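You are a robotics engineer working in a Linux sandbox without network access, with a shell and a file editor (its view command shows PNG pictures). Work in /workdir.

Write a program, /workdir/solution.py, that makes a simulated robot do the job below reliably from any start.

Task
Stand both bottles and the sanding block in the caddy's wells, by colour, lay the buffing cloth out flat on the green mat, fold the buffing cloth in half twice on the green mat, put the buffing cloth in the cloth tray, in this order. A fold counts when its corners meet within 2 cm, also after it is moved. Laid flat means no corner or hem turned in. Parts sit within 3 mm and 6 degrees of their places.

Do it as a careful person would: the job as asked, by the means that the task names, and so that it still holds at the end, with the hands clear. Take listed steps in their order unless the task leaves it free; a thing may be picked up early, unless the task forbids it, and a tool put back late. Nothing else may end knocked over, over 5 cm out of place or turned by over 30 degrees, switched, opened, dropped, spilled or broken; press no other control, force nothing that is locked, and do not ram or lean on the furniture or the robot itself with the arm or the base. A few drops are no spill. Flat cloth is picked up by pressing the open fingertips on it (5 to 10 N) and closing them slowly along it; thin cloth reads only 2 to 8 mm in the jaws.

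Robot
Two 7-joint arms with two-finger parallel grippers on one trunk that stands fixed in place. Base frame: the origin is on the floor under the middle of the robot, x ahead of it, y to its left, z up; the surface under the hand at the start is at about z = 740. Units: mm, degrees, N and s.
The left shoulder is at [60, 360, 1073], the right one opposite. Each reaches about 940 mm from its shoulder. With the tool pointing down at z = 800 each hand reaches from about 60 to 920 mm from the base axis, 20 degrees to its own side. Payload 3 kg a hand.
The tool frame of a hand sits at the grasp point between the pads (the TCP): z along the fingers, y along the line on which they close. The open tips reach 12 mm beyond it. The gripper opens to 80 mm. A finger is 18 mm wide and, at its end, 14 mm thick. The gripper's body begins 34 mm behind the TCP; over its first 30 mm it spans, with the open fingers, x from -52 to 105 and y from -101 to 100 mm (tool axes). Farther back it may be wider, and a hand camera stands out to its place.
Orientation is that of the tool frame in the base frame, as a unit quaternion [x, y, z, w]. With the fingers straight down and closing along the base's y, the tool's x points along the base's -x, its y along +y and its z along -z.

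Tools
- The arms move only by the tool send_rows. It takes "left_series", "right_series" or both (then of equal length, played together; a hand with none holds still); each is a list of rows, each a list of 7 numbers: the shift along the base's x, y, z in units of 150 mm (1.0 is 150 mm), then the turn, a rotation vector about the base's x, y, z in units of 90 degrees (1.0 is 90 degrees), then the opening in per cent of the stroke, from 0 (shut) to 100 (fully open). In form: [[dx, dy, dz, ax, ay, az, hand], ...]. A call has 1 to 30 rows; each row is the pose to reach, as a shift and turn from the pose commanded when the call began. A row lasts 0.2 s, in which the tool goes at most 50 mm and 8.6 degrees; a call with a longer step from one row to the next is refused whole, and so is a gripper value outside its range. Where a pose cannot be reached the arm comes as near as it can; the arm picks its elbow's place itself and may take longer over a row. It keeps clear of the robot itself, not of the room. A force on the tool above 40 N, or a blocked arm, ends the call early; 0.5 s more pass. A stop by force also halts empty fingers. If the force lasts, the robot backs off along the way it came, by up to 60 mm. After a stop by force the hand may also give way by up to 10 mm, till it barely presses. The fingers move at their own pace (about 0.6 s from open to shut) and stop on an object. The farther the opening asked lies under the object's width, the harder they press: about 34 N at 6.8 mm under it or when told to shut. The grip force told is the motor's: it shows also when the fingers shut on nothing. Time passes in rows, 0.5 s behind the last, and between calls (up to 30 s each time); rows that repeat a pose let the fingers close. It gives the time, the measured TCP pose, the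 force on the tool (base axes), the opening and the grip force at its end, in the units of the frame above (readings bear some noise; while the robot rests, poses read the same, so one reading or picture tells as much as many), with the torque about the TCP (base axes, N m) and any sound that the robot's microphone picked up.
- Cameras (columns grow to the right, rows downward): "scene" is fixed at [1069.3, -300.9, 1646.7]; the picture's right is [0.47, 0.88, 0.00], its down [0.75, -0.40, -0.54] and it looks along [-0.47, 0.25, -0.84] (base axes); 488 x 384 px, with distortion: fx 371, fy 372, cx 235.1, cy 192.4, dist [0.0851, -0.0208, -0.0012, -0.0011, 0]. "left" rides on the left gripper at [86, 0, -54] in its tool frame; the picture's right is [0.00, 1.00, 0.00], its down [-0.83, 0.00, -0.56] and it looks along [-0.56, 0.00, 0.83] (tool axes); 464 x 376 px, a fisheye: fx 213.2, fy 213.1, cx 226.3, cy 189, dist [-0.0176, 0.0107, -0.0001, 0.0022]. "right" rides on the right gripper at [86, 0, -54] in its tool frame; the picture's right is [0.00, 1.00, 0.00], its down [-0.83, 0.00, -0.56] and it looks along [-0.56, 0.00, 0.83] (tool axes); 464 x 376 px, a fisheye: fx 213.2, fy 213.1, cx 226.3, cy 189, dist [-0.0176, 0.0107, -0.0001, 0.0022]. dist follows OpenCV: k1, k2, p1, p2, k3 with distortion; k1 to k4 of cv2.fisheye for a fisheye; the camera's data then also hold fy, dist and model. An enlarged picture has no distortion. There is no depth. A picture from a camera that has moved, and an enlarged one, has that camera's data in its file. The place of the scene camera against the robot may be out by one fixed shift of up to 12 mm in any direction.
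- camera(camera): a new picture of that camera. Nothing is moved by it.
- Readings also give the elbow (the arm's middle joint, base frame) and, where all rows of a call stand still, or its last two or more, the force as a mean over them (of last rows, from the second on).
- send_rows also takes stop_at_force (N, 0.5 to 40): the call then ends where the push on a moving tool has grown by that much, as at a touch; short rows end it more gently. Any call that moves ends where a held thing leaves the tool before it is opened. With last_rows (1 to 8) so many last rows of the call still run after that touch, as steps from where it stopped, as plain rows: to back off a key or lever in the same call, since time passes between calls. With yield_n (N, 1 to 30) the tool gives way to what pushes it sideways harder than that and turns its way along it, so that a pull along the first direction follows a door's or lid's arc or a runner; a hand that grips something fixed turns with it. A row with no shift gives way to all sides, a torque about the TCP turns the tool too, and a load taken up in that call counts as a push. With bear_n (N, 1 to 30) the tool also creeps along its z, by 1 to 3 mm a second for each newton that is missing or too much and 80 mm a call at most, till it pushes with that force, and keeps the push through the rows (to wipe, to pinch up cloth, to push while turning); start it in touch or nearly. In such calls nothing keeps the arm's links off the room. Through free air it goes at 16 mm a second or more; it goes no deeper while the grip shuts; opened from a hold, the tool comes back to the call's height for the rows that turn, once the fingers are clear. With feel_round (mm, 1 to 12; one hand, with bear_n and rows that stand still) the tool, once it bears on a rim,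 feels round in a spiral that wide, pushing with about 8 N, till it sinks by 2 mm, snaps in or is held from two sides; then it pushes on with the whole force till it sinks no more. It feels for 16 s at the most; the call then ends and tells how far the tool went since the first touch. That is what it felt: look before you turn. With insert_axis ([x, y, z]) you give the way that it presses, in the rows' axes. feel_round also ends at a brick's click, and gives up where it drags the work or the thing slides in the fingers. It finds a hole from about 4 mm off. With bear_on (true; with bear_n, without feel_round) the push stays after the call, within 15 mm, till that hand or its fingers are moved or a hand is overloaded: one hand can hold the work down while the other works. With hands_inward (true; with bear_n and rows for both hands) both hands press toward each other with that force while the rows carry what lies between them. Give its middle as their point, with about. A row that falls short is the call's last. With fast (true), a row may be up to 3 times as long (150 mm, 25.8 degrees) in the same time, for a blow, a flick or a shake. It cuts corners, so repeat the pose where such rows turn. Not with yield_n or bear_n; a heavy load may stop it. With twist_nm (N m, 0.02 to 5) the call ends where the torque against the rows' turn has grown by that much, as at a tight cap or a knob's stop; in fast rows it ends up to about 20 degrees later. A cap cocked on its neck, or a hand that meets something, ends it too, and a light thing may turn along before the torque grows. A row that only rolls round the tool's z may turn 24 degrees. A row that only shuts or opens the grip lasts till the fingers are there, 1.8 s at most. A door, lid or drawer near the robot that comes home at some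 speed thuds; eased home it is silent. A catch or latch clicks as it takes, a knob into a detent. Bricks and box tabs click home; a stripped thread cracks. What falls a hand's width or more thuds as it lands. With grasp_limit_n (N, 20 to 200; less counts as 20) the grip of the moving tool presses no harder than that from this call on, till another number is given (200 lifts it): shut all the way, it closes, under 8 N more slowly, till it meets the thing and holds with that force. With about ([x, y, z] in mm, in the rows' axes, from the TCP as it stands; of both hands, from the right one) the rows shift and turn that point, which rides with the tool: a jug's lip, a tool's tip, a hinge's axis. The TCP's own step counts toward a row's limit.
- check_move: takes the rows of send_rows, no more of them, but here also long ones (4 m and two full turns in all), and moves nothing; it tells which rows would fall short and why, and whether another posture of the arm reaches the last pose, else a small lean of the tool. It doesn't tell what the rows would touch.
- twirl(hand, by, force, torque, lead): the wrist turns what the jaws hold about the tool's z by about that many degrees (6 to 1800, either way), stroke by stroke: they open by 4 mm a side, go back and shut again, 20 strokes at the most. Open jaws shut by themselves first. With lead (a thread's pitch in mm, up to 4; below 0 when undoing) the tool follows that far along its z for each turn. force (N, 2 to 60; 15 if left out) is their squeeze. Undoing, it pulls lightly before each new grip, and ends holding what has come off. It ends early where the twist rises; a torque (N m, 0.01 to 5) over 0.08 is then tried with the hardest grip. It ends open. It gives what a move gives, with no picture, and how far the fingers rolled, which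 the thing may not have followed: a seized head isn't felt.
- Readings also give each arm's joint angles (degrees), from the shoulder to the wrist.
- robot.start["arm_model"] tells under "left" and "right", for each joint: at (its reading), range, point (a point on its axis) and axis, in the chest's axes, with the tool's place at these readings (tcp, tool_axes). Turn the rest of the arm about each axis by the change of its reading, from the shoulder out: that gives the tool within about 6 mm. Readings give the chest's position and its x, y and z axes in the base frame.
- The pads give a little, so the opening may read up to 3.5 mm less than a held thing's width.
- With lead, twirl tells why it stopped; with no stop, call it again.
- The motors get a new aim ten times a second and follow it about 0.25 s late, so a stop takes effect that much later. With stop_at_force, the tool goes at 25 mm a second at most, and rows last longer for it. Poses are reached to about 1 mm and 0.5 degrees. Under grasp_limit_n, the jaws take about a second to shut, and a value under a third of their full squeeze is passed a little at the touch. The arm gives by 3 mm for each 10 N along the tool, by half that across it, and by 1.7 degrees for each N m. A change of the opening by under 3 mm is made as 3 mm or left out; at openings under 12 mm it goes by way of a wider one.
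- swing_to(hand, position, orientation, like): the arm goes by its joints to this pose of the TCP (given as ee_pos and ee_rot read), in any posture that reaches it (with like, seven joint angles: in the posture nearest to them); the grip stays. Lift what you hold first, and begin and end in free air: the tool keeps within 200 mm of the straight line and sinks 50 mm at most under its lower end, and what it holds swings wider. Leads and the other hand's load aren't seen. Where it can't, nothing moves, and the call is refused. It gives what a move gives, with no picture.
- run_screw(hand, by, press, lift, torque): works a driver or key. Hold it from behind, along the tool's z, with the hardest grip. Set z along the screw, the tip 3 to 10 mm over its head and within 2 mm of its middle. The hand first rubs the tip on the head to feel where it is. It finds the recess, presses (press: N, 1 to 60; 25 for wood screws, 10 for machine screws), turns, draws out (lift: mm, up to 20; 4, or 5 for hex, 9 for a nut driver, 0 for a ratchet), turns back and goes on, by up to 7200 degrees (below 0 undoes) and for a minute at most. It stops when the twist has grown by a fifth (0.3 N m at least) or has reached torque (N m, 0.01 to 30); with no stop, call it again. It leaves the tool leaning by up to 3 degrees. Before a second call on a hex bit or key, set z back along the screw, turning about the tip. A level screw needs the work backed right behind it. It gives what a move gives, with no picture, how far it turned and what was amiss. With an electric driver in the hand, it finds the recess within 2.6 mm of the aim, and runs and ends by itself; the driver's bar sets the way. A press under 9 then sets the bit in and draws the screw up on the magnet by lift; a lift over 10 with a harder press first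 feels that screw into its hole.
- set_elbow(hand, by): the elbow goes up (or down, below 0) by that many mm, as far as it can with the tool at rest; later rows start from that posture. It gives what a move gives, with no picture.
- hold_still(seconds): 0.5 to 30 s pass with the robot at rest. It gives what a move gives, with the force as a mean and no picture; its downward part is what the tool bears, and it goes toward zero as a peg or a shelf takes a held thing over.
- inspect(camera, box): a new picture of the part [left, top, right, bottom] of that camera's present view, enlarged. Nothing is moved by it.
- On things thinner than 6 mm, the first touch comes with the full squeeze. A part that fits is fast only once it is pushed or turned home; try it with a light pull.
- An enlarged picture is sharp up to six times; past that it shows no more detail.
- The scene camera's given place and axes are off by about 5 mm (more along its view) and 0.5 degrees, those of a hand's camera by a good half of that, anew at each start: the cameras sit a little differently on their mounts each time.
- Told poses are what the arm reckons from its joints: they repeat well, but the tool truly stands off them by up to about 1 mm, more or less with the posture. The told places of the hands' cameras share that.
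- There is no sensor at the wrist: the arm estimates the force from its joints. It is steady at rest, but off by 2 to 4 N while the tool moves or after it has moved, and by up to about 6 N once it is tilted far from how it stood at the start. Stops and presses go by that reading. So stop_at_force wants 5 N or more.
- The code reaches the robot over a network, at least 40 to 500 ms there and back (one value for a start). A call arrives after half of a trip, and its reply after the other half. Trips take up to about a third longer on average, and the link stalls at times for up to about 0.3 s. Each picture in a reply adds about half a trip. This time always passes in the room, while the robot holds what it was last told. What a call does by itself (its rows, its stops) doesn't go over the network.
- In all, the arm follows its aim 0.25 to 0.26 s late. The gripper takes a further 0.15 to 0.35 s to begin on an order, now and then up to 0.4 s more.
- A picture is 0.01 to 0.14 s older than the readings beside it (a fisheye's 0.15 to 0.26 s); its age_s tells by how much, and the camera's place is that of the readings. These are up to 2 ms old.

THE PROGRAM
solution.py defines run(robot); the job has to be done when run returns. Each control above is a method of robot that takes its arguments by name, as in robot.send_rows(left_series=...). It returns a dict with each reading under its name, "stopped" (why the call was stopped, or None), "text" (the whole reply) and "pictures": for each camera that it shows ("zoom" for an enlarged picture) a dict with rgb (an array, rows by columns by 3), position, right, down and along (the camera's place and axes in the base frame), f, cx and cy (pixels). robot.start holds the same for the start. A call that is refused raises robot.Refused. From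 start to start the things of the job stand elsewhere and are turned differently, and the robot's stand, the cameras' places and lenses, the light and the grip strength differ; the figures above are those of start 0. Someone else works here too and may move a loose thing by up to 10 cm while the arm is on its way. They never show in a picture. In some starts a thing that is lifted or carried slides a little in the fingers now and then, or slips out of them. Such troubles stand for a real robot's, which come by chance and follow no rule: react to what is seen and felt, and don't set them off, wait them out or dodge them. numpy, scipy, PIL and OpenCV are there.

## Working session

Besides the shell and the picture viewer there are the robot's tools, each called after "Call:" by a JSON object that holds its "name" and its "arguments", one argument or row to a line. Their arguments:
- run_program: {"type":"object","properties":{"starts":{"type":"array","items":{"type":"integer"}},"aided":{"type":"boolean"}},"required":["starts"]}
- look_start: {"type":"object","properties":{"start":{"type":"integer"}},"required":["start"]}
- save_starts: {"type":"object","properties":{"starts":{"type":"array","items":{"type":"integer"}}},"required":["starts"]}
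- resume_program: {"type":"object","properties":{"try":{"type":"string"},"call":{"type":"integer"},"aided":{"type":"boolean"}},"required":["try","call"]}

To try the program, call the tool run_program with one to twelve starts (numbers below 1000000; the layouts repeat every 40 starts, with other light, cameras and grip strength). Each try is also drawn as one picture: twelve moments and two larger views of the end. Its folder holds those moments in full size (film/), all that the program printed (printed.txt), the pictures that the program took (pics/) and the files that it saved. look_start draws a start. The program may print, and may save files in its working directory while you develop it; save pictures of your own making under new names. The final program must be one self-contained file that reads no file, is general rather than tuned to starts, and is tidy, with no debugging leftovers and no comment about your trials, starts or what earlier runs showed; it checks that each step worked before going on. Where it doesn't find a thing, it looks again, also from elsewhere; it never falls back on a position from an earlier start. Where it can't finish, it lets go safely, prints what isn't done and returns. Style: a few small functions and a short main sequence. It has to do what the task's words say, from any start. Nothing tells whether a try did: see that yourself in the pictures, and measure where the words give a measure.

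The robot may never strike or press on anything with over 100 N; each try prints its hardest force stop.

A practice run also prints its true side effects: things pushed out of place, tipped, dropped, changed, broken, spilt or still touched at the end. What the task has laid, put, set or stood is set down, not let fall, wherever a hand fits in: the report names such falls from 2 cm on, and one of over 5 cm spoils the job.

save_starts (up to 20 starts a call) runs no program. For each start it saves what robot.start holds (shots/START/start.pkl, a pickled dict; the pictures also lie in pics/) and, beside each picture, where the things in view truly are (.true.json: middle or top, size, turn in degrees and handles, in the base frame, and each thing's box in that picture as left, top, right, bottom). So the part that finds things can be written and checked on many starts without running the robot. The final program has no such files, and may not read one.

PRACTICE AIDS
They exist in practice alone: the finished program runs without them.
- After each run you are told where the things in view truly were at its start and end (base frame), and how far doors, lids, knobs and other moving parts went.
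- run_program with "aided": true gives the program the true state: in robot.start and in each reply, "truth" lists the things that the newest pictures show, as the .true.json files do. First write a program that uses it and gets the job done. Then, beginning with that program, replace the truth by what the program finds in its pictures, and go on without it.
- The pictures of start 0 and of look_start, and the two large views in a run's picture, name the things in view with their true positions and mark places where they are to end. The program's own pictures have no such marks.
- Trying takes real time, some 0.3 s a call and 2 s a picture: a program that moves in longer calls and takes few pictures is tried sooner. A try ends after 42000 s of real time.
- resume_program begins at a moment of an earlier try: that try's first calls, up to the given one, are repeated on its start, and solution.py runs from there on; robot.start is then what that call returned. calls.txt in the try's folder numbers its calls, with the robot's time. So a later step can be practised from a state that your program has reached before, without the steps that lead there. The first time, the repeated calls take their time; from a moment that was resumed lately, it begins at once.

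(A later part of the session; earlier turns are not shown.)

```bash
cd /workdir && cat src/e_hold.py src/d1_clothsee.py
```

```text
# ---------------------------------------------------------------- holding the cloth

FINGER = 13.0           # thickness of a fingertip
SHY = 5.0               # a scoop's outer fingertip lands this far off the edge


def holds(rig, hands):
    return all(rig.opening(h) > 0.8 for h in hands)


def tipped(q, lean):
    """The pose with the whole hand turned about a level axis."""
    turned_to = Rot.from_rotvec([lean[1], -lean[0], 0], degrees=True) * tool_rot(q)
    axis = turned_to.apply([0, 0, 1])
    q = changed(q, lean=unit(axis[:2]) * np.degrees(np.arccos(np.clip(-axis[2], -1, 1))))
    return changed(q, yaw=q[3] - (tool_rot(q).inv() * turned_to).as_rotvec(degrees=True)[2])


def resting(q, floor):
    """The pose at the height at which the lowest edge of the fingertips is on a floor."""
    return changed(q, z=floor + np.abs(tool_rot(q).as_matrix()[2]) @ [9, q[6] / 2 + FINGER, TIP])


def pair_poses(middle, z, angle, width, lean=(0, 0), gap=0.0):
    """Both hands on a line that runs at this angle from the right one to the left one, cameras outward.
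    Hands that are close lean apart."""
    apart = np.clip((220 - width) / 5, 0, 22)
    return {h: tipped(pose(middle + SIDE[h] * width / 2 * way(angle), z, angle - 90 - 90 * SIDE[h],
                           -SIDE[h] * apart * way(angle), gap), lean) for h in HANDS}


def strain(poses, obstacles, exact=False):
    """The awkwardness of one hand's pose or of both, with what it costs to have one hand behind the other."""
    taken = {h: q if exact else leaned_out(h, q) for h, q in poses.items()}
    cost = sum(awkwardness(h, q, obstacles) + 0.3 * norm(q[4:6] - poses[h][4:6]) + q[2] - poses[h][2]
               for h, q in taken.items())
    if len(poses) > 1:
        left, right = poses['left'], poses['right']
        limit = 98 - 0.085 * (left[0] + right[0] - 1200) - 0.03 * (left[2] - MAT)
        cost += 0.16 * max(0, abs(wrap(heading(left - right) - 90)) + 28 - limit) ** 2
    return cost


def carry(rig, stations, **how):
    """Takes the holding hands through stations of poses. Tells whether they got there with the cloth."""
    stopped = rig.move({h: [s[h] for s in stations] for h in stations[0]}, **{'step': 30, **how})
    return not stopped and holds(rig, stations[0])


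def swing(middle, angle, goal, goal_angle, z, width):
    return [pair_poses(middle + (goal - middle) * t, z, angle + (goal_angle - angle) * t, width)
            for t in np.linspace(0, 1, 2 + int(abs(goal_angle - angle) / 8))]


def touch_down(rig, spots, depth):
    """Sets the open fingertips gently on the mat, or on cloth that is at most this deep."""
    for h in spots:
        make_way(rig, h)
    if (rig.move({h: [changed(rig.aim[h], z=max(rig.aim[h][2], OVER)), changed(q, z=OVER)] for h, q in spots.items()})
            or rig.move({h: [resting(q, MAT + 70), resting(q, MAT + depth + 14), resting(q, MAT + depth + 4)]
                         for h, q in spots.items()}, step=30, exact=True)):
        return False
    for h, q in spots.items():
        rig.move({h: [resting(q, MAT - 1.5)]}, step=1.4, exact=True, stop_at_force=12)
    for h, q in spots.items():
        rig.grip([h], [q[6]] * 2, bear_n=7)
    log('  pressed', [(round(float(rig.pos(h)[2] - resting(q, MAT)[2]), 1), rig.read[h + '_ft_force'][2], round(float(rig.rot(h).inv().apply(rig.read[h + '_moment'])[0]), 2)) for h, q in spots.items()])
    return True


def shut(rig, hands):
    """Closes the fingers slowly, and eases their press on the mat as they meet. Tells whether they hold the cloth."""
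    for _ in range(3):
        gap = min(rig.opening(h) for h in hands)
        if gap < 22 or not rig.grip(hands, np.linspace(gap - 6, 12, int(gap / 7))):
            break
    rig.read = rig.robot.send_rows(**{h + '_series': [[0, 0, up / 150, 0, 0, 0, 0] for up in (1, 2, 2, 2.5, 3, 3)]
                                      for h in hands}, grasp_limit_n=30)
    if rig.read['stopped']:
        rig.grip(hands, [0])
    for h in hands:
        rig.aim[h] = rig.measured(h, 0)
    log('  shut', [rig.opening(h) for h in hands], 'call', rig.robot.calls)
    return holds(rig, hands)


def pinch(rig, spots, depth):
    """Presses the open fingertips on the cloth and closes them along it, which raises a ridge in its top layer."""
    return touch_down(rig, spots, depth) and shut(rig, spots)


def scooping(q, inward, depth, gap):
    """From the pose in which the fingers end shut: the one at this opening that has the inner fingertip
    on cloth of this depth and the outer one on the mat."""
    slope = depth / (FINGER + max(gap, 20))
    q = tipped(changed(q, xy=q[:2] - gap / 2 * inward, gap=gap), np.degrees(slope) * inward)
    return changed(q, z=MAT + depth - slope * gap / 2 + np.abs(tool_rot(q).as_matrix()[2]) @ [9, 0, TIP])


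def level(rig, hand, inward):
    """Tilts a hand till both fingertips bear alike. Returns how much higher the inner one is."""
    gap = rig.aim[hand][6]
    for _ in range(5):
        rig.grip([hand], [gap] * 3, bear_n=14)
        force = np.array(rig.read[hand + '_ft_force'])
        moment = 1000 * np.array(rig.read[hand + '_moment']) + np.cross([0, 0, TIP], force)
        bias = moment[:2] @ left_of(inward) / max(force[2], 3) / (gap + FINGER) * 2
        log('  level', hand, round(bias, 2))
        if abs(bias) < 0.42:
            break
        turn = 0.7 * np.clip(bias, -1, 1) * left_of(inward) / 90
        rig.read = rig.robot.send_rows(**{hand + '_series': [[0, 0, 0, *turn.tolist(), 0, gap / 0.8]]})
    axis = rig.rot(hand).apply([0, 1, 0])
    return axis[2] * np.sign(axis[:2] @ inward) * (gap + FINGER)


def slide(rig, paths, ease=0.0):
    """Takes hands that press on the cloth through poses, counted from where they are. The fingers lag, so they are a row ahead."""
    rig.read = rig.robot.send_rows(**{
        h + '_series': [row(path[0][:3], tool_rot(path[0]), changed(a, z=a[2] + ease, gap=b[6]))
                        for a, b in zip(path, path[1:] + path[-1:])] for h, path in paths.items()})
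    for h, path in paths.items():
        rig.aim[h] = rig.measured(h, path[-1][6])


def pin(rig, spots, inward, depth, gap):
    """Sets the inner fingertip of each hand on the cloth and the outer one beside its edge. Returns the cloth's depths."""
    if touch_down(rig, {h: scooping(q, inward, depth, gap) for h, q in spots.items()}, 3):
        return {h: level(rig, h, inward) for h in spots}
    return None


def gather(rig, spots, inward, depths, gap):
    """Slides the outer fingertips along the mat up to the pinning ones, which takes all layers at the edge."""
    slide(rig, {h: [scooping(q, inward, depths[h], g) for g in np.linspace(gap, 12, int(gap / 4))] for h, q in spots.items()}, 1.5)
    return shut(rig, spots)


def scoop(rig, spots, inward, depth, gap):
    depths = pin(rig, spots, inward, depth, gap)
    return depths and gather(rig, spots, inward, depths, gap)


def scoop_old(rig, spots, inward, depth, gap):
    paths = {h: [scooping(q, inward, depth, g) for g in np.linspace(gap, 12, int(gap / 5))] for h, q in spots.items()}
    if not touch_down(rig, {h: path[0] for h, path in paths.items()}, 3):
        return False
    log('  depth old', gap)
    rig.read = rig.robot.send_rows(**{h + '_series': [row(path[0][:3], tool_rot(path[0]), q) for q in path[1:]]
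                                      for h, path in paths.items()})
    return shut(rig, spots)


def smooth(rig, edge, inward, depth, reach=70, gaps=(12, 78), tilt=-2.3):
    """Unrolls an edge that is curled up: the inner fingertip pins the cloth this far from it, while the outer one
    sweeps over it through these openings."""
    def sweeps(hand, turn, lean):
        q = pose(xy, 0, yaw_for(hand, xy, heading(inward) + turn), lean * left_of(inward))
        paths = [[resting(tipped(changed(q, xy=xy - gap / 2 * inward, gap=gap), tilt * inward), MAT) for gap in np.linspace(*ends, 10)]
                 for ends in itertools.pairwise(gaps)]
        cost = max(awkwardness(hand, p, rig.obstacles) for p in paths[-1][::3]) + abs(lean) + 5 * (hand != nearer_hand(xy))
        return cost, hand, paths

    xy = edge + reach * inward
    cost, hand, paths = min(itertools.starmap(sweeps, itertools.product(HANDS, (90, -90), (0, 15, -15, 30, -30))), key=first)
    log('  smooth', hand, edge.round(), round(cost))
    if cost < 140:
        if touch_down(rig, {hand: paths[0][0]}, depth + 3):
            for path in paths:
                slide(rig, {hand: path})
        rig.rise(hand, MAT + 70)


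def nudge(rig, xy, inward, shift, floor, shares=(0, 1)):
    """Slides what lies at a point along under the shut fingertips, through these shares of a shift."""
    shift = shift * min(1, 35 / norm(shift))
    options = [(awkwardness(h, q, rig.obstacles) + tilt + turn % 180 / 9 + 9 * (h != nearer_hand(xy)), h, q)
               for h in HANDS for turn in range(0, 360, 90) for tilt in (0, 15, 30)
               for q in [resting(pose(xy, 0, yaw_for(h, xy, heading(inward) + turn), tilt * outward(h, xy), 0), floor)]]
    cost, hand, q = min(options, key=lambda o: o[0] + 0.02 * abs(o[2][3] - rig.aim[o[1]][3]))
    if cost > 250:
        return
    make_way(rig, hand)
    if not (rig.move({hand: [changed(rig.aim[hand], z=max(rig.aim[hand][2], OVER)), changed(q, z=OVER)]})
            or rig.move({hand: [changed(q, z=q[2] + 30), changed(q, z=q[2] + 9)]}, step=30, hold=1, exact=True)):
        f0 = rig.read[hand + '_ft_force'][2]  # DBG
        rig.move({hand: [changed(q, z=q[2] + 1)]}, step=0.9, exact=True, stop_at_force=5)
        log('  nudge', shift.round(), round(rig.pos(hand)[2] - q[2], 1), f0, rig.read[hand + '_ft_force'][2])
        slide(rig, {hand: [changed(q, xy=xy + t * shift) for ends in itertools.pairwise(shares)
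                           for t in np.linspace(*ends, 4 + int(norm(shift) / 4))]}, -1)
    rig.rise(hand, floor + 80)
    rig.aim[hand][6] = 80


def let_go(rig, hands, gap=30):
    """Opens the fingers and draws them back."""
    gap = max(gap, *(rig.aim[h][6] for h in hands))
    rig.grip(hands, [gap, gap])
    ways = {}
    for h in hands:
        q = rig.measured(h, gap)
        q[:3] -= 40 * finger_way(q)
        ways[h] = [q, changed(q, z=q[2] + 60)]
    rig.move(ways, step=25)


def put_down(rig, mat):
    """Lowers whatever still hangs in a hand onto the mat and lets go."""
    for hand in sorted(HANDS, key=lambda h: (holds(rig, [h]), h == nearer_hand(mat.centre))):
        if rig.aim[hand][6] < 1:
            q = rig.measured(hand, 0)
            if holds(rig, [hand]) and q[2] > MAT + 60 and rig.aim[OTHER[hand]][6] > 1:
                rig.move({h: [changed(rig.aim[h], xy=rig.pos(h)[:2] + [0, 70 * SIDE[h]], z=rig.pos(h)[2])] for h in HANDS})
                park(rig, [OTHER[hand]])
                q = changed(q, xy=mat.at(*np.clip(mat.local(q[:2]), -80, 40)), lean=(0, 0))
                rig.move({hand: [q, changed(q, z=MAT + 60)]}, step=30)
            let_go(rig, [hand])


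# ---------------------------------------------------------------- seeing the cloth

def cloth_mask(plan, mat):
    """The largest orange patch of a map; on the mat, all that is not green belongs to it."""
    hue, sat, val = hsv(cv2.GaussianBlur(plan.rgb, (0, 0), 0.7))
    hue = np.where((val > 0.97) & (hue > 30), np.maximum(hue - 14, 30), hue)      # clipped red looks yellower
    orange = np.where((hue > 8) & (hue < 40) & (val > 0.08) & plan.seen, sat - 0.015 * (hue - 30), 0)
    labels, count = ndimage.label(ndimage.binary_closing(ndimage.binary_opening(orange > 0.62, iterations=2), iterations=5))
    if not count:
        return labels > 0
    core = labels == 1 + np.argmax(np.bincount(labels.ravel())[1:])
    inset = mat.inset(plan.points[:, :2]).reshape(hue.shape)
    green = ndimage.binary_opening((hue > 90) & (hue < 190) & (sat > 0.25) & (inset > -12))
    on_mat = np.zeros(hue.shape, np.uint8)
    if green.any():
        cv2.fillConvexPoly(on_mat, cv2.convexHull(cv2.findNonZero(green.astype(np.uint8))), 1)
    on_mat = ndimage.binary_erosion(on_mat, iterations=2) | (inset > 10)
    pale = on_mat & ((hue < 70) | (hue > 340)) & (val > 0.12) & (sat > 0.12) & plan.seen
    return ndimage.binary_fill_holes(ndimage.binary_dilation(core, iterations=40, mask=pale | (orange > 0.56)))


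def outline_of(plan, mask):
    """The mask's border, anticlockwise, a point every millimetre."""
    found = cv2.findContours(mask.astype(np.uint8), cv2.RETR_EXTERNAL, cv2.CHAIN_APPROX_NONE)[0]
    points = ndimage.gaussian_filter1d(plan.place(max(found, key=len)), 1.5, axis=0, mode='wrap')
    if cv2.contourArea(points.astype(np.float32), True) < 0:
        points = points[::-1]
    points = np.vstack([points, points[:1]])
    run = np.r_[0, np.cumsum(np.linalg.norm(np.diff(points, axis=0), axis=1))]
    return np.stack([np.interp(np.arange(0, run[-1]), run, c) for c in points.T], 1)


def fit_line(points):
    middle = points.mean(0)
    direction = np.linalg.svd(points - middle, full_matrices=False)[2][0]
    return middle, direction * np.sign(direction @ (points[-1] - points[0]))


def straight_run(points, slack=3.5):
    """How many of the points, from the first on, lie along one line."""
    count = 25
    while count + 5 < len(points):
        middle, direction = fit_line(points[6:count + 5])
        if np.abs((points[6:count + 5] - middle) @ left_of(direction)).max() > slack + count / 100:
            break
        count += 5
    return count


class Corner:
    """A convex point of the outline, with the two edges that leave it."""

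    def __init__(self, view, index, sharpness):
        ring = np.roll(view.outline, -index, axis=0)
        self.tip, self.sharpness = ring[0], sharpness
        self.sides = (ring, np.roll(ring[::-1], 1, axis=0))
        self.lengths = [straight_run(side[:340]) for side in self.sides]
        self.ways = [fit_line(side[6:min(n, 70)])[1] for side, n in zip(self.sides, self.lengths)]
        self.angle = (heading(self.ways[1]) - heading(self.ways[0])) % 360
        self.inward = unit(self.ways[0] + self.ways[1])
        self.lights = [np.roll(view.light, -index)[::sign] for sign in (1, -1)]
        self.light = [light[8:max(n - 15, 25)].mean() for light, n in zip(self.lights, self.lengths)]
        self.doubt = min(60, 2 * max(0, abs(self.angle - 90) - 6, sharpness - 105) + 600 * max(0, 0.92 - min(self.light)))


class ClothView:
    """The cloth as seen from above."""

    def __init__(self, plan, mat):
        self.plan, self.mask = plan, cloth_mask(plan, mat)
        self.area = self.mask.sum() * plan.grain ** 2
        if self.area < 3000:
            raise Failed('the cloth is not in view')
        self.centre = np.array([plan.x[self.mask].mean(), plan.y[self.mask].mean()])
        self.outline = outline_of(plan, self.mask)
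        self.whole = ndimage.binary_erosion(plan.seen, iterations=8)[self.mask].all()
        ahead, behind = (np.roll(self.outline, n, axis=0) - self.outline for n in (-14, 14))
        chord = ahead - behind
        self.normal = chord[:, ::-1] * [1, -1] / np.linalg.norm(chord, axis=1, keepdims=True)
        value = cv2.GaussianBlur(plan.rgb[..., 1].astype(np.float32), (0, 0), 1.5)
        near, far = (plan.sample(value, self.outline + d * self.normal) for d in (6, 22))
        self.light = np.clip(near / np.maximum(far, 1), 0, 1.02)
        angle = np.degrees(np.arctan2(behind[:, 1], behind[:, 0]) - np.arctan2(ahead[:, 1], ahead[:, 0])) % 360
        sharp = (angle == ndimage.minimum_filter1d(angle, 25, mode='wrap')) & (angle < 145)
        self.corners = [Corner(self, i, angle[i]) for i in np.flatnonzero(sharp)]

    def curls(self):
        """How unevenly the cloth is lit just inside each point of its outline, as it is where a hem rolls up."""
        green, inner = self.plan.rgb[..., 1], ndimage.binary_erosion(self.mask, iterations=3).astype(np.float32)
        fine, broad = (cv2.GaussianBlur(green * inner, (0, 0), s) / (cv2.GaussianBlur(inner, (0, 0), s) + 1e-6) for s in (2, 25))
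        band = np.array([self.plan.sample(fine / (broad + 1), self.outline - d * self.normal) for d in range(4, 23, 3)])
        return ndimage.uniform_filter1d(np.maximum(band.max(0), 1) - band.min(0), 11, mode='wrap')


class Quad:
    """Four straight sides fitted to an outline; the corners run anticlockwise from the near right one."""

    def __init__(self, outline):
        box = Rect(*np.array(cv2.minAreaRect(outline.astype(np.float32)), object)[[0, 2, 1]])
        corners = np.array([box.at(*(box.size / 2 * s)) for s in ((-1, -1), (1, -1), (1, 1), (-1, 1))])
        normals, offsets = [], []
        for a, b in zip(corners, np.roll(corners, -1, axis=0)):
            along, across = (outline - (a + b) / 2) @ unit(b - a), (outline - a) @ left_of(unit(b - a))
            near = outline[(np.abs(along) < 0.36 * norm(b - a)) & (across < 35)]
            point, direction = fit_line(near if len(near) > 0.4 * norm(b - a) else np.array([a, b]))
            normals.append(left_of(direction))
            offsets.append(left_of(direction) @ point)
        self.corners = np.array([np.linalg.lstsq([normals[i - 1], normals[i]], [offsets[i - 1], offsets[i]])[0]
                                 for i in range(4)])
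        self.outline, self.centre = outline, self.corners.mean(0)
        self.middles = (self.corners + np.roll(self.corners, -1, axis=0)) / 2
        self.spans = sorted(np.linalg.norm(self.middles[:2] - self.middles[2:], axis=1))
        self.blunt = max(np.linalg.norm(outline - c, axis=1).min() for c in self.corners)
        self.ragged = max(abs(cv2.pointPolygonTest(self.corners.astype(np.float32), p, True)) for p in outline[::3])
        log('  quad', self.corners.round().astype(int).tolist(), np.round(self.spans), round(self.blunt, 1), round(self.ragged, 1))

    def inward(self, xy):
        """The way into the cloth from the corner that is nearest to a point."""
        corners = np.roll(self.corners, -np.linalg.norm(self.corners - xy, axis=1).argmin(), axis=0)
        return unit(unit(corners[1] - corners[0]) + unit(corners[3] - corners[0]))

    def matches(self, short, long, slack):
        return max(*np.abs(np.subtract(self.spans, (short, long))), self.blunt, self.ragged) < slack


def look_down(rig, hand, xy, half, turn=0, height=1.9):
    """An enlarged picture of the bench round a point, taken from above."""
    out = outward(hand, xy)
    for lean in range(-12, 40, 4):
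        q = view_pose([*xy, MAT], max(height * half, 320), heading(out) - SIDE[hand] * turn, (lean + turn / 5) * out)
        if stretch(hand, q) < ARM_SPAN:
            break
    make_way(rig, hand)
    rig.move({hand: [changed(rig.aim[hand], z=max(rig.aim[hand][2], 950)), q]}, hold=1)
    rig.settle(hand)
    return picture(rig, hand, put(box_body(2 * half, 2 * half, 0, 0), [*xy, MAT, q[3]]))


def measure_mat(rig, hand, mat):
    """Views the mat from three sides, which also tells how the camera sits on the hand."""
    cams = [look_down(rig, hand, mat.centre, 260, *view) for view in ((150, 1.7), (75, 1.3), (0, 1.9))]
    views = [(cam, colour_mask(cam['rgb'], 'green'), box_body(*MAT_SIZE, 0, MAT - BENCH)) for cam in cams]
    place, share, mount = fit(views, [*mat.centre, BENCH, mat.angle], (16, 8, 4, 2), with_mount=True)
    log('mat', hand, place.round(1).tolist(), round(share, 2), mount.round(2).tolist())
    if share < 0.5:
        return mat
    rig.mount[hand] += mount
    return Rect(place, place[3], MAT_SIZE)


def see_cloth(rig, mat, xy, half=235):
    return ClothView(Plan(look_down(rig, nearer_hand(xy), xy, half), xy, half + 40, MAT + 2), mat)


def find_cloth(rig, mat, tray):
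    """A view of the whole cloth; it is looked for on the mat first, then round it."""
    for xy in (mat.at(-30, 0), tray.centre, mat.at(-230, 0), 2 * mat.centre - tray.centre, mat.at(150, 0)):
        try:
            view = see_cloth(rig, mat, xy)
            return view if view.whole else see_cloth(rig, mat, view.centre, 270)
        except Failed:
            continue
    raise Failed('the cloth was not found')
```

```bash
cd /workdir && cat src/d2_stack.py src/a_core.py; cat dev/r.sh dev/sp.sh dev/ed.py dev/w2.py
```

```text
# ---------------------------------------------------------------- seeing the layers at a corner

ACROSS, OUT = np.arange(-55, 55, 0.5), np.arange(-85, 30, 0.5)[:, None]     # columns and rows of a corner's map
RANDOM = np.random.default_rng(0)


def follow_hems(gain):
    """For each cell, the score of the best path that slopes down to it from the first column, and its last step."""
    steps = np.arange(-2, 7)[:, None]
    cost = np.where(steps < 1, 0.28, 0.02) * (steps - 1) ** 2
    scores, taken = [np.zeros(len(gain))], []
    for column in gain.T:
        options = np.pad(scores[-1], 6)[np.arange(len(gain)) + 6 - steps] - 0.03 * cost
        scores.append(0.03 * column + 0.97 * options.max(0))
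        taken.append(steps[options.argmax(0), 0])
    return np.array(scores[1:]).T, np.array(taken).T


def trace_corner(hems, weight):
    """The innermost two hems that meet in a corner: how well they do so, and how far out they lie in each column."""
    passed = ndimage.shift(np.cumsum(np.clip(2 * hems - 0.6, 0, 1), axis=0), (5, 0), order=0)
    gain = weight * hems * (0.6 + 0.4 * np.exp(-passed / 1.5))
    left, right = follow_hems(gain), [m[:, ::-1] for m in follow_hems(gain[:, ::-1])]
    score = np.sqrt(left[0].clip(0) * right[0].clip(0))
    cell = np.unravel_index(score.argmax(), score.shape)
    rows = np.full(gain.shape[1], cell[0])
    for (_, taken), onward, end in ((left, -1, 0), (right, 1, len(rows) - 1)):
        for k in range(cell[1], end, onward):
            rows[k + onward] = np.clip(rows[k] - taken[rows[k], k], 0, len(gain) - 1)
    return score[cell], ndimage.gaussian_filter1d(OUT[rows, 0], 2)


class CornerView:
    """A slanting picture of a corner, laid onto the floor: the hem of the top layer, which is a step from lit cloth
    down into shade, the rim of all layers, and the hems between. In a steeper picture the top hem lies farther out."""

    def __init__(self, cam, origin, axes, flatter=None):
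        self.eye = (cam['position'] - origin) @ axes.T
        places = origin + ACROSS[:, None] * axes[0] + OUT[..., None] * axes[1]
        uv = project(cam, places.reshape(-1, 3)).astype(np.float32).reshape(len(OUT), -1, 2)
        red, green, blue = cv2.split(cv2.remap(cam['rgb'].astype(np.float32), uv, None, cv2.INTER_LINEAR,
                                               borderMode=cv2.BORDER_REPLICATE))
        light = np.log(0.6 * red + 0.4 * green + 12)
        light -= cv2.GaussianBlur(light, (0, 0), 4) / 2
        down, aside = (ndimage.gaussian_filter(light, 0.8, order) for order in ((1, 0), (0, 1)))
        steps = np.hypot(1.4 * down, aside) * (down < 0.3 * np.abs(aside))
        steps *= ndimage.maximum_filter1d((red > 1.22 * green) & (red > 1.5 * blue), 7, axis=0)
        gain, weight = (40 * (OUT > flatter.hem - 3), np.interp(OUT - flatter.hem, (4, 28), (1, 0))) if flatter else (25, 1)
        self.neat, self.hem = trace_corner(np.clip(gain * steps - 0.3, 0, 1), weight)
        bare = (cv2.GaussianBlur(red - np.maximum(green, blue), (0, 0), 0.8) < 0) & (OUT > self.hem - 3)
        self.rim = np.where(bare.any(0), OUT[bare.argmax(0), 0], 1000)
        self.between = (steps == ndimage.maximum_filter1d(steps, 5, axis=0)) & (steps > 0.03) & (OUT > self.hem + 3) & (OUT < self.rim - 1)

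    def seeming(self, points):
        """Where points above the floor show in the map."""
        return self.eye[:2] + (points[..., :2] - self.eye[:2]) * self.eye[2] / (self.eye[2] - points[..., 2:])

    def misfit(self, lower):
        """How badly each guess at the corners below the top layer explains the rim and the hems within it."""
        k, tips = np.flatnonzero(np.abs(ACROSS - np.clip(lower[..., 0].mean(), -40, 40)) < 28)[::4], self.seeming(lower)
        edges = np.maximum(np.maximum.accumulate(tips[..., 1:] - np.abs(ACROSS[k] - tips[..., :1]), axis=1), self.hem[k])
        rows, columns = np.nonzero(self.between[:, k])
        misses = np.c_[edges[:, -1] + 0.8 - self.rim[k], np.abs(edges[..., columns] - OUT[rows, 0]).min(1).clip(0, 6)]
        return np.log1p(misses ** 2 / 4).sum(1) / len(k)


def look_at_corner(rig, corner, inward, slant):
    """An enlarged picture of a corner of the folded cloth from outside it, at a slant that shows its layers."""
    hand, xy = nearer_hand(corner), corner + 30 * inward
    q = view_pose([*xy, MAT], 320, yaw_for(hand, xy, heading(inward)), slant=slant)
    make_way(rig, hand)
    rig.move({hand: [changed(rig.aim[hand], z=max(rig.aim[hand][2], 930)), changed(q, z=max(q[2], 930)), q]}, hold=1)
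    return picture(rig, hand, put(box_body(120, 120, 0, 20), [*xy, MAT, heading(inward) + 45]))


class Stack:
    """A corner of the cloth as two pictures show it, which tell where the tip of its top layer is and how high."""

    def __init__(self, rig, corner, inward, floor):
        self.origin, self.axes = np.array([*corner, floor]), np.array([[*left_of(inward), 0], [*-inward, 0], [0, 0, 1]])
        cams = [look_at_corner(rig, corner, inward, slant) for slant in (30, 48)]
        flat = CornerView(cams[1], self.origin, self.axes)
        steep = CornerView(cams[0], self.origin, self.axes, flat)
        hem = np.c_[ACROSS, steep.hem, 0 * ACROSS]
        rays = hem + (steep.eye - hem) * np.arange(2, 35, 0.5)[:, None, None] / steep.eye[2]
        seen = flat.seeming(rays)
        hem = rays[np.abs(seen[..., 1] - np.interp(seen[..., 0], ACROSS, flat.hem)).argmin(0), range(len(hem))] - [0, 0, 2]
        self.tip = hem[ndimage.gaussian_filter1d(hem @ [0, 1, 0.2], 5).argmax()]
        self.views, self.neat, self.top = (flat, steep), flat.neat, self.origin + self.tip @ self.axes
        self.curl = self.tip[2] - np.percentile(hem[np.abs(ACROSS - self.tip[0]) < 35, 2], 20)
        self.dbg = cams  # DBG

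    def sift(self, guesses, shear):
        """Takes many guesses at the corners of all layers, the top one first. Moves that one to where it is seen,
        and the others by these shares along with it; keeps the guesses that fit the pictures."""
        local = (guesses - self.origin) @ self.axes.T
        local += RANDOM.normal(shear, shear * (1 - shear) / 2, (*local.shape[:2], 1)) * (self.tip - local[:, :1])
        local[:, 1:, 2] = -np.sort(-RANDOM.uniform(0, self.tip[2] + 3, local[:, 1:, 2].shape))
        local[:, -1, 2] = 1 + RANDOM.exponential(1, len(local))
        weights = np.exp(-5 * sum(view.misfit(local[:, 1:]) for view in self.views))
        return self.origin + RANDOM.choice(local, len(local), p=weights / weights.sum()) @ self.axes


def scattered(guesses, *spreads):
    """Guesses at corners, each moved at random by about its spread; with one spread, they move together."""
    shape = (8000, len(spreads), 1)
    return guesses + RANDOM.normal(size=(*shape[:2], 3)) * np.c_[list(spreads)] * RANDOM.choice([0.8, 0.8, 0.8, 1.8], shape)


def apart(guesses):
    """The widest distance between two corners in each guess."""
    return np.linalg.norm(guesses[:, :, None] - guesses[:, None], axis=3).max((1, 2))
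import itertools

import cv2
import numpy as np
from scipy import ndimage, optimize, signal
from scipy.spatial.transform import Rotation as Rot

HANDS = ('left', 'right')
SIDE = {'left': 1, 'right': -1}
OTHER = {'left': 'right', 'right': 'left'}
SHOULDER = {h: np.array([60.0, 360.0 * SIDE[h], 1073.0]) for h in HANDS}
UPPER_ARM, FOREARM = 327.0, 393.0
ARM_SPAN = 703.0        # shoulder to wrist, a little short of the stretched arm
TIP = 12.0              # fingertips beyond the TCP
BENCH = 740.0
MAT, MAT_SIZE = 742.0, (380.0, 400.0)
CLOTH = 296.0           # side of the square cloth
HALF = CLOTH / 2
TRAY_SIZE, TRAY_FLOOR, TRAY_RIM = 210.0, 744.0, 765.0
OVER, CLEAR = 900.0, 1190.0     # TCP heights above the filled caddy, and above everything on the bench
LENS = np.array([86.0, 0.0, -54.0])     # hand camera in the tool frame
BODY = np.array([[(-23, -102, -105), (23, 102, -34)],       # boxes round the gripper, its camera and the wrist
                 [(-53, -24, -105), (105, 24, -49)], [(-62, -62, -280), (62, 62, -105)]])
NOTHING = np.zeros((1, 3))      # a set of obstacles that is in nobody's way


class Failed(Exception):
    """A step could not be done."""


def require(condition, problem):
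    if not condition:
        raise Failed(problem)


# ---------------------------------------------------------------- geometry

def first(entry):
    return entry[0]


def norm(v):
    return float(np.linalg.norm(v))


def unit(v):
    return np.asarray(v, float) / (norm(v) + 1e-9)


def wrap(angle, period=360):
    return (angle + period / 2) % period - period / 2


def heading(v):
    return float(np.degrees(np.arctan2(v[1], v[0])))


def way(angle):
    return np.array([np.cos(np.radians(angle)), np.sin(np.radians(angle))])


def left_of(v):
    return np.array([-v[1], v[0]])


class Rect:
    """A rectangle on the bench; its axis u points away from the robot, v to the left."""

    def __init__(self, centre, angle, size):
        quarter = round(angle / 90)
        self.centre, self.angle = np.asarray(centre[:2], float), angle - 90 * quarter
        self.size = np.array(size[::-1] if quarter % 2 else size, float)
        self.axes = np.array([way(self.angle), way(self.angle + 90)])

    def at(self, u, v):
        return self.centre + np.array([u, v]) @ self.axes

    def local(self, xy):
        return (np.asarray(xy) - self.centre) @ self.axes.T

    def inset(self, xy):
        """How far inside the border points lie."""
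        return (self.size / 2 - np.abs(self.local(xy))).min(-1)


def pose(xy, z, yaw=0.0, lean=(0, 0), gap=80.0):
    """A hand's pose: place, turn about the vertical, the way the fingers lean (degrees), opening."""
    return np.array([xy[0], xy[1], z, yaw, lean[0], lean[1], gap], float)


def changed(q, xy=None, z=None, yaw=None, lean=None, gap=None):
    q = q.copy()
    for where, value in ((slice(0, 2), xy), (2, z), (3, yaw), (slice(4, 6), lean), (6, gap)):
        if value is not None:
            q[where] = value
    return q


def tool_rot(q):
    return (Rot.from_rotvec([q[5], -q[4], 0], degrees=True) * Rot.from_euler('z', q[3], degrees=True)
            * Rot.from_quat([0, 1, 0, 0]))


def finger_way(q):
    tilt = np.radians(np.hypot(q[4], q[5]))
    return np.array([*unit(q[4:6]) * np.sin(tilt), -np.cos(tilt)])


def outward(hand, xy):
    return unit(np.asarray(xy[:2]) - SHOULDER[hand][:2])


def nearer_hand(xy):
    return 'left' if xy[1] > 0 else 'right'


def stretch(hand, q):
    """Distance from the shoulder to the wrist that a pose needs."""
    axis = finger_way(q)
    v = q[:3] - 207 * axis - SHOULDER[hand]
    along = v @ axis
    return float(np.hypot(along, norm(v - along * axis) - 88))


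def wrist_bend(hand, q):
    """Angle between the forearm and the fingers; near zero the wrist would have to spin round."""
    lean = q[4:6] @ outward(hand, q)
    wrist = [norm(q[:2] - SHOULDER[hand][:2]), q[2] - SHOULDER[hand][2]] + 207 * way(90 + lean) - 88 * way(lean)
    cosine = (norm(wrist) ** 2 + FOREARM ** 2 - UPPER_ARM ** 2) / (2 * norm(wrist) * FOREARM)
    return 78 + heading(wrist) - np.degrees(np.arccos(min(cosine, 1))) - lean


def body_height(q):
    """How high the lowest point of the hand, fingers apart, is over the bench."""
    return q[2] - BENCH + (BODY * tool_rot(q).as_matrix()[2]).min(1).sum(1).min()


def leaned_out(hand, q, span=ARM_SPAN):
    """The pose with the fingers leaning outward as far as the arm's length calls for, and lifted if it has to be."""
    best = q
    for extra in range(1, 60):
        if stretch(hand, best) <= span:
            break
        trial = changed(q, lean=q[4:6] + extra * outward(hand, q))
        if stretch(hand, trial) > stretch(hand, best):
            break
        best = trial
    return q if best is q else changed(best, z=q[2] + max(0, 8 - body_height(best)))


def easy_yaw(hand, xy):
    """The yaw at which the last joint is in the middle of its range."""
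    return heading(outward(hand, xy)) - 45 * SIDE[hand]


def yaw_for(hand, xy, yaw, period=360):
    return easy_yaw(hand, xy) + wrap(yaw - easy_yaw(hand, xy), period)


def clearance(q, points):
    """How near the hand comes to any of the points and, fingers apart, to the bench."""
    local = (points - q[:3]) @ tool_rot(q).as_matrix()
    local[:, 1] = np.abs(local[:, 1])
    pad = q[6] / 2
    boxes = np.array([[(-9, pad, -12), (9, pad + 15, TIP)], [(-12, pad, -34), (12, pad + 28, -12)], *BODY])
    outside = np.maximum(boxes[:, None, 0] - local, local - boxes[:, None, 1])
    return float(min(body_height(q), (np.linalg.norm(np.maximum(outside, 0), axis=2) + np.minimum(outside.max(2), 0)).min()))


def awkwardness(hand, q, obstacles):
    """A cost that is small for a roomy pose in easy reach, and over 100 for one that cannot be taken."""
    room, far = clearance(q, obstacles), stretch(hand, q)
    twist = abs(q[3] - easy_yaw(hand, q))
    return (max(0, 20 - room) + 30 * max(0, 6 - room) + 0.2 * max(0, far - ARM_SPAN + 25) + 20 * max(0, far - ARM_SPAN)
            + 0.02 * twist + 4 * max(0, twist - 140) + 2 * max(0, 18 - wrist_bend(hand, q)))


# ---------------------------------------------------------------- the arms

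def row(position, rotation, q):
    """The row that takes a hand from a position and rotation to a pose."""
    return [*((q[:3] - position) / 150).tolist(), *((tool_rot(q) * rotation.inv()).as_rotvec(degrees=True) / 90).tolist(),
            float(np.clip(q[6] / 0.8, 0, 100))]


class Rig:
    """Moves the hands through absolute poses and keeps the newest readings."""

    def __init__(self, robot):
        self.robot = robot
        self.read = robot.start
        self.mount = {h: np.zeros(6) for h in HANDS}
        self.obstacles, self.slack = NOTHING, 0
        self.aim = {h: self.measured(h, min(self.opening(h), 80.0)) for h in HANDS}

    def pos(self, hand):
        return np.array(self.read[hand + '_ee_pos'], float)

    def rot(self, hand):
        return Rot.from_quat(self.read[hand + '_ee_rot'])

    def opening(self, hand):
        return float(self.read[hand + '_opening'])

    def measured(self, hand, gap):
        p, axis = self.pos(hand), self.rot(hand).apply([0, 0, 1])
        q = pose(p, p[2], 0, unit(axis[:2]) * np.degrees(np.arccos(np.clip(-axis[2], -1, 1))), gap)
        roll = (tool_rot(q).inv() * self.rot(hand)).as_rotvec(degrees=True)[2]
        return changed(q, yaw=yaw_for(hand, p, -roll))

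    def trace(self, ways, step, span):
        """Poses, one a row, along straight lines through each hand's waypoints."""
        now = {h: self.measured(h, self.aim[h][6]) for h in ways}
        rows = {h: [] for h in ways}
        for i in range(max(len(w) for w in ways.values())):
            goal = {h: w[min(i, len(w) - 1)] for h, w in ways.items()}
            part = np.linspace(0, 1, 41)
            fine = {h: np.array([leaned_out(h, now[h] + (goal[h] - now[h]) * t, span) if t else now[h] for t in part])
                    for h in ways}
            cost = np.full(40, 1e-4)
            for path in fine.values():
                d = np.diff(path, axis=0)
                turn = np.hypot(d[:, 3], np.hypot(d[:, 4], d[:, 5])) + 0.3 * np.hypot(d[:, 4], d[:, 5])
                cost = np.maximum(cost, np.maximum(np.linalg.norm(d[:, :3], axis=1) / step, turn / 7.8))
            run = np.r_[0, np.cumsum(cost)]
            marks = np.linspace(0, run[-1], int(np.ceil(run[-1])) + 1)[1:]
            for h, path in fine.items():
                rows[h] += list(np.array([np.interp(marks, run, column) for column in path.T]).T)
                now[h] = path[-1]
        return rows

    def move(self, ways, step=45.0, hold=0, exact=False, **options):
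        """ways: {hand: [pose, ...]}. Unless exact, far hands lean outward. Returns why it was stopped, or None."""
        rows = {h: r + [r[-1]] * hold for h, r in self.trace(ways, step, np.inf if exact else ARM_SPAN).items()}
        for h in ways:
            least = min(1, clearance(self.measured(h, self.aim[h][6]), self.obstacles) - 1)
            if min(clearance(q, self.obstacles) for q in rows[h]) < least:
                log('  NO ROOM', h, min(rows[h], key=lambda q: clearance(q, self.obstacles)).round().tolist())
                return 'no room'
        base = {h: (self.pos(h), self.rot(h)) for h in ways}
        self.aim.update({h: w[-1].copy() for h, w in ways.items()})
        for begin in range(0, len(next(iter(rows.values()))), 30):
            series = {}
            for h in ways:
                part, (p, r) = rows[h][begin:begin + 30], base[h]
                series[h + '_series'] = [row(p, r, q) for q in part]
                base[h] = (part[-1][:3], tool_rot(part[-1]))
            self.read = self.robot.send_rows(**series, **options)
            if self.read['stopped'] or any(norm(self.pos(h) - base[h][0]) > 9 for h in ways):
                return self.read['stopped'] or 'out of reach'
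        return None

    def rise(self, hand, z):
        return self.move({hand: [changed(self.measured(hand, self.aim[hand][6]), z=z)]}, step=25, exact=True)

    def settle(self, hand, elbow=0):
        """In free air, swings an arm that is wound up or short of its aim into a plain posture,
        with the elbow this far inward."""
        joints, q = self.read[hand + '_joint angles'], leaned_out(hand, self.aim[hand])
        if abs(joints[2] + elbow) > 18 or abs(joints[4]) > 80 or norm(self.pos(hand) - q[:3]) > 9:
            out = heading(outward(hand, q))
            plain = [elbow - SIDE[hand] * out, joints[1], -elbow, joints[3], 0, 70, float(SIDE[hand] * (q[3] - out))]
            t = self.read['t']  # DBG
            try:
                self.read = self.robot.swing_to(hand=hand, position=q[:3].tolist(),
                                                orientation=tool_rot(q).as_quat().tolist(), like=plain)
            except self.robot.Refused:
                self.aim[hand] = self.measured(hand, q[6])
            log('settle', hand, joints, '->', self.read[hand + '_joint angles'], round(self.read['t'] - t, 1), self.read['stopped'])

    def grip(self, hands, gaps, **options):
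        """Takes the fingers through these openings, a row each, with the hands at rest."""
        rows = [[0, 0, 0, 0, 0, 0, float(g / 0.8)] for g in gaps]
        self.read = self.robot.send_rows(**{h + '_series': rows for h in hands}, **options)
        for h in hands:
            self.aim[h][6] = gaps[-1]
        return self.read['stopped']


def parked(hand):
    return pose((440, 420 * SIDE[hand]), CLEAR)


def park(rig, hands=HANDS):
    rig.move({h: [changed(rig.aim[h], z=max(rig.aim[h][2], OVER)), parked(h)] for h in hands})
    for hand in hands:
        rig.settle(hand)


def make_way(rig, hand):
    """Parks the other hand, unless it is parked. This one draws back with it, as it may stand in its way."""
    if norm(rig.aim[OTHER[hand]][:3] - parked(OTHER[hand])[:3]) > 1:
        park(rig)
#!/bin/bash
for d in runs/$1_start*; do echo -n "== ${d#*start} $(grep -c '  -> ' $d/log.txt)r "; grep -E 'RESULT (flat|curl|WOULD|strip|fold2|dropped|square|think|tray|FAILED|DONE)' $d/log.txt | sed -e 's/RESULT //' -e 's/ | given.*//' -e 's/flat.* \(0\.[0-9]*\|1\.0\) .* call \([0-9]*\).*/F\1/' -e 's/strip//; s/curl //; s/dropped [^ ]*/D/; s/the corners of the folded cloth are//' -e 's/square/SQ/' -e 's/^tray/T/' -e 's/think /~/' -e 's/fold2 [a-z]* [0-9]*/f/; s/ @.*//' -e 's/ real.*//' | cut -c1-70 | tr '\n' ';' | sed -e 's/ *;/;/g; s/;~/~/g'; echo; done
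#!/bin/bash
n=$1; shift
for s in "$@"; do echo -n "== $s "; grep -E '  -> |RESULT (flat|FAILED|smooth)|  shut|  across|out of reach|NO ROOM|left the tool' runs/${n}_start$s/log.txt | awk '{ if ($1=="->") printf "; %s%s", substr($2,1,2), ($2=="tip"?$3:$3); else if ($1=="across") printf " X"; else if ($1=="shut") {gsub(/[\[\],]/,""); if ($2<1||$2>8||($3!="call"&&($3<1||$3>8))) printf "(%s%s)", $2, ($3=="call"?"":" "$3)} else if ($2=="smooth") printf "[%s/%s]", substr($7,3),substr($10,3); else if ($0~/out of reach/) printf "R"; else if ($0~/NO ROOM/) printf "N"; else if ($0~/left the tool/) printf "L"; else printf "<%s>", $2}'; echo; done
import re
def sub(f,a,b,n=1):
    f='src/'+f+'.py' if '/' not in f else f
    s=open(f).read(); assert a in s,(f,a); open(f,'w').write(s.replace(a,b,n))
def fn(f,name,new):
    """replace a top-level def/class by new text"""
    f='src/'+f+'.py' if '/' not in f else f
    s=open(f).read(); m=re.search(rf'^(def|class) {name}\b.*?(?=^\S(?<![\)\]])|\Z)',s[:],re.S|re.M)
    a=m.start(); m2=re.search(r'^\S',s[s.index('\n',a):],re.M); b=s.index('\n',a)+m2.start() if m2 else len(s)
    new=new.strip('\n'); open(f,'w').write(s[:a]+(new+('\n\n\n' if m2 else '\n') if new else '')+s[b:])
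def rep(rig,mat,name):
    v=find_cloth(rig,mat,rig.tray); dbg(rig,'top',v); q=Quad(v.outline); C=corners(rig); K=np.array([q.corners[np.linalg.norm(q.corners-c[:2],axis=1).argmin()] for c in C])
    B=[np.linalg.norm(v.outline-k,axis=1).min() for k in K]
    print(name,' | '.join(f'b{b:.0f} off{norm(k-c[:2]):.0f} z{c[2]-743:.0f}' for b,k,c in zip(B,K,C)),round(v.area/CLOTH**2,3)); return q,K,B
def run(robot):
    rig,mat=begin(robot)
    for i in range(2):
        q,K,B=rep(rig,mat,i)
        for c,b in zip(K,B):
            if b>8: w=q.inward(c); nudge(rig,c+(b+24)*w,w,(2*b+10)*w,MAT,(0,1,0))
    rep(rig,mat,'end')
```

```bash
cd /workdir && cat dev/x3.py dev/x4.py; ls -t dev | head -12; cat dev/final.py
```

```text
import sys;sys.path.insert(0,'dev')
from vtop import *
from multiprocessing import Pool
def one(d):
    out=[]; act=''
    for l in open(d+'/log.txt'):
        m=re.match(r'(d\d+_topc?) ',l)
        if l.startswith('  -> '): act=l.split()[1][:2]
        elif l.startswith('  smooth'): act='sm'
        elif l.startswith('  nudge'): act='nu'
        elif 'RESULT flat' in l and out: out[-1]['flat']=True
        elif m:
            try: v,mat,t=load(d+'/'+m[1]+'.pkl')
            except Exception: continue
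            if v.area<0.88*S.CLOTH**2: continue
            q=S.Quad(v.outline); C=np.array(t['own_corners']); K=[q.corners[np.linalg.norm(q.corners-c[:2],axis=1).argmin()] for c in C]
            out.append(dict(f=d+'/'+m[1]+'.pkl',act=act,z=C[:,2]-743,off=np.linalg.norm(C[:,:2]-K,axis=1),dout=np.array([np.linalg.norm(v.outline-c[:2],axis=1).min() for c in C]),blunt=np.array([np.linalg.norm(v.outline-k,axis=1).min() for k in K]),ragged=q.ragged,area=v.area/S.CLOTH**2,flat=False,C=C))
    return out
if __name__=='__main__':
    R=Pool(2).map(one,[d for n in sys.argv[2:] for d in sorted(glob.glob(f'runs/{n}_*'))]); pickle.dump(R,open(sys.argv[1],'wb'))
import pickle,collections,numpy as np,sys
R=pickle.load(open(sys.argv[1],'rb'))
def st(d,k): return ('UNDER' if d['z'][k]<1.5 else 'OVER') if d['dout'][k]>4.5 and d['off'][k]>11 else 'up' if d['z'][k]>=4 else 'ok'
T=collections.Counter(); B=collections.defaultdict(list); F=collections.Counter()
for r in R:
    for a,b in zip([None]+r,r):
        for k in range(4):
            T[b['act'],st(a,k) if a and b['act'] in('sm','nu') else '',st(b,k)]+=1; B[st(b,k)].append(b['blunt'][k])
            if b['flat']: F[st(b,k)]+=1
for a in ('SQ','tu','sm','nu'): print(a,{k[1]+'>'+k[2]:v for k,v in sorted(T.items()) if k[0]==a})
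for k in B: print(k,len(B[k]),np.percentile(B[k],[5,25,50,75,95]).round(1))
print(F)
m1.png
w2.py
x5.py
x4.py
x3.py
x2.py
x1.py
vtop.py
pp.py
o1.py
q.py
u9.py
"""strip the debugging statements and write solution.py"""
import ast,glob,re,sys
s=''.join(open(f).read() for f in sorted(glob.glob('src/[a-y]*.py')))
L=s.split('\n'); drop=set(i for i,l in enumerate(L) if l.rstrip().endswith('# DBG'))
for n in ast.walk(ast.parse(s)):
    if isinstance(n,ast.Expr) and isinstance(n.value,ast.Call) and isinstance(n.value.func,ast.Name) and re.match(r'(log|dbg\w*|snap)$',n.value.func.id):
        drop|=set(range(n.lineno-1,n.end_lineno))
s='\n'.join(l for i,l in enumerate(L) if i not in drop).rstrip()+'\n'
out=sys.argv[1] if len(sys.argv)>1 else 'solution.py'
open(out,'w').write(s); t=ast.parse(s)
assert not re.search(r'dbg|DBG|Spy|[^.]log\(|truth|\.calls',s), re.findall(r'.*(?:dbg|DBG|Spy|[^.]log\(|truth|\.calls).*',s)
used={n.id for n in ast.walk(t) if isinstance(n,ast.Name) and isinstance(n.ctx,ast.Load)}|{n.attr for n in ast.walk(t) if isinstance(n,ast.Attribute) and isinstance(n.ctx,ast.Load)}
import builtins
defined=set(dir(builtins))|{n.name for n in ast.walk(t) if isinstance(n,(ast.FunctionDef,ast.ClassDef,ast.ExceptHandler))}|{n.id for n in ast.walk(t) if isinstance(n,ast.Name) and isinstance(n.ctx,ast.Store)}|{n.arg for n in ast.walk(t) if isinstance(n,ast.arg)}|{a.asname or a.name for n in ast.walk(t) if isinstance(n,(ast.Import,ast.ImportFrom)) for a in n.names}
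print('undefined',{n.id for n in ast.walk(t) if isinstance(n,ast.Name)}-defined)
print('unused',sorted(x for x in (defined-set(dir(builtins))|{n.attr for n in ast.walk(t) if isinstance(n,ast.Attribute) and isinstance(n.ctx,ast.Store)})-used if x))
for f in ast.walk(t):
    if isinstance(f,ast.FunctionDef):
        st={n.id for n in ast.walk(f) if isinstance(n,ast.Name) and isinstance(n.ctx,ast.Store)}|{a.arg for a in f.args.args}
        ld={n.id for n in ast.walk(f) if isinstance(n,ast.Name) and isinstance(n.ctx,ast.Load)}
        if st-ld-{'_','self'}: print('  ',f.name,st-ld-{'_','self'})
print(len(s.split('\n')),'lines; over 130:',sum(len(l)>130 for l in s.split('\n')))
```

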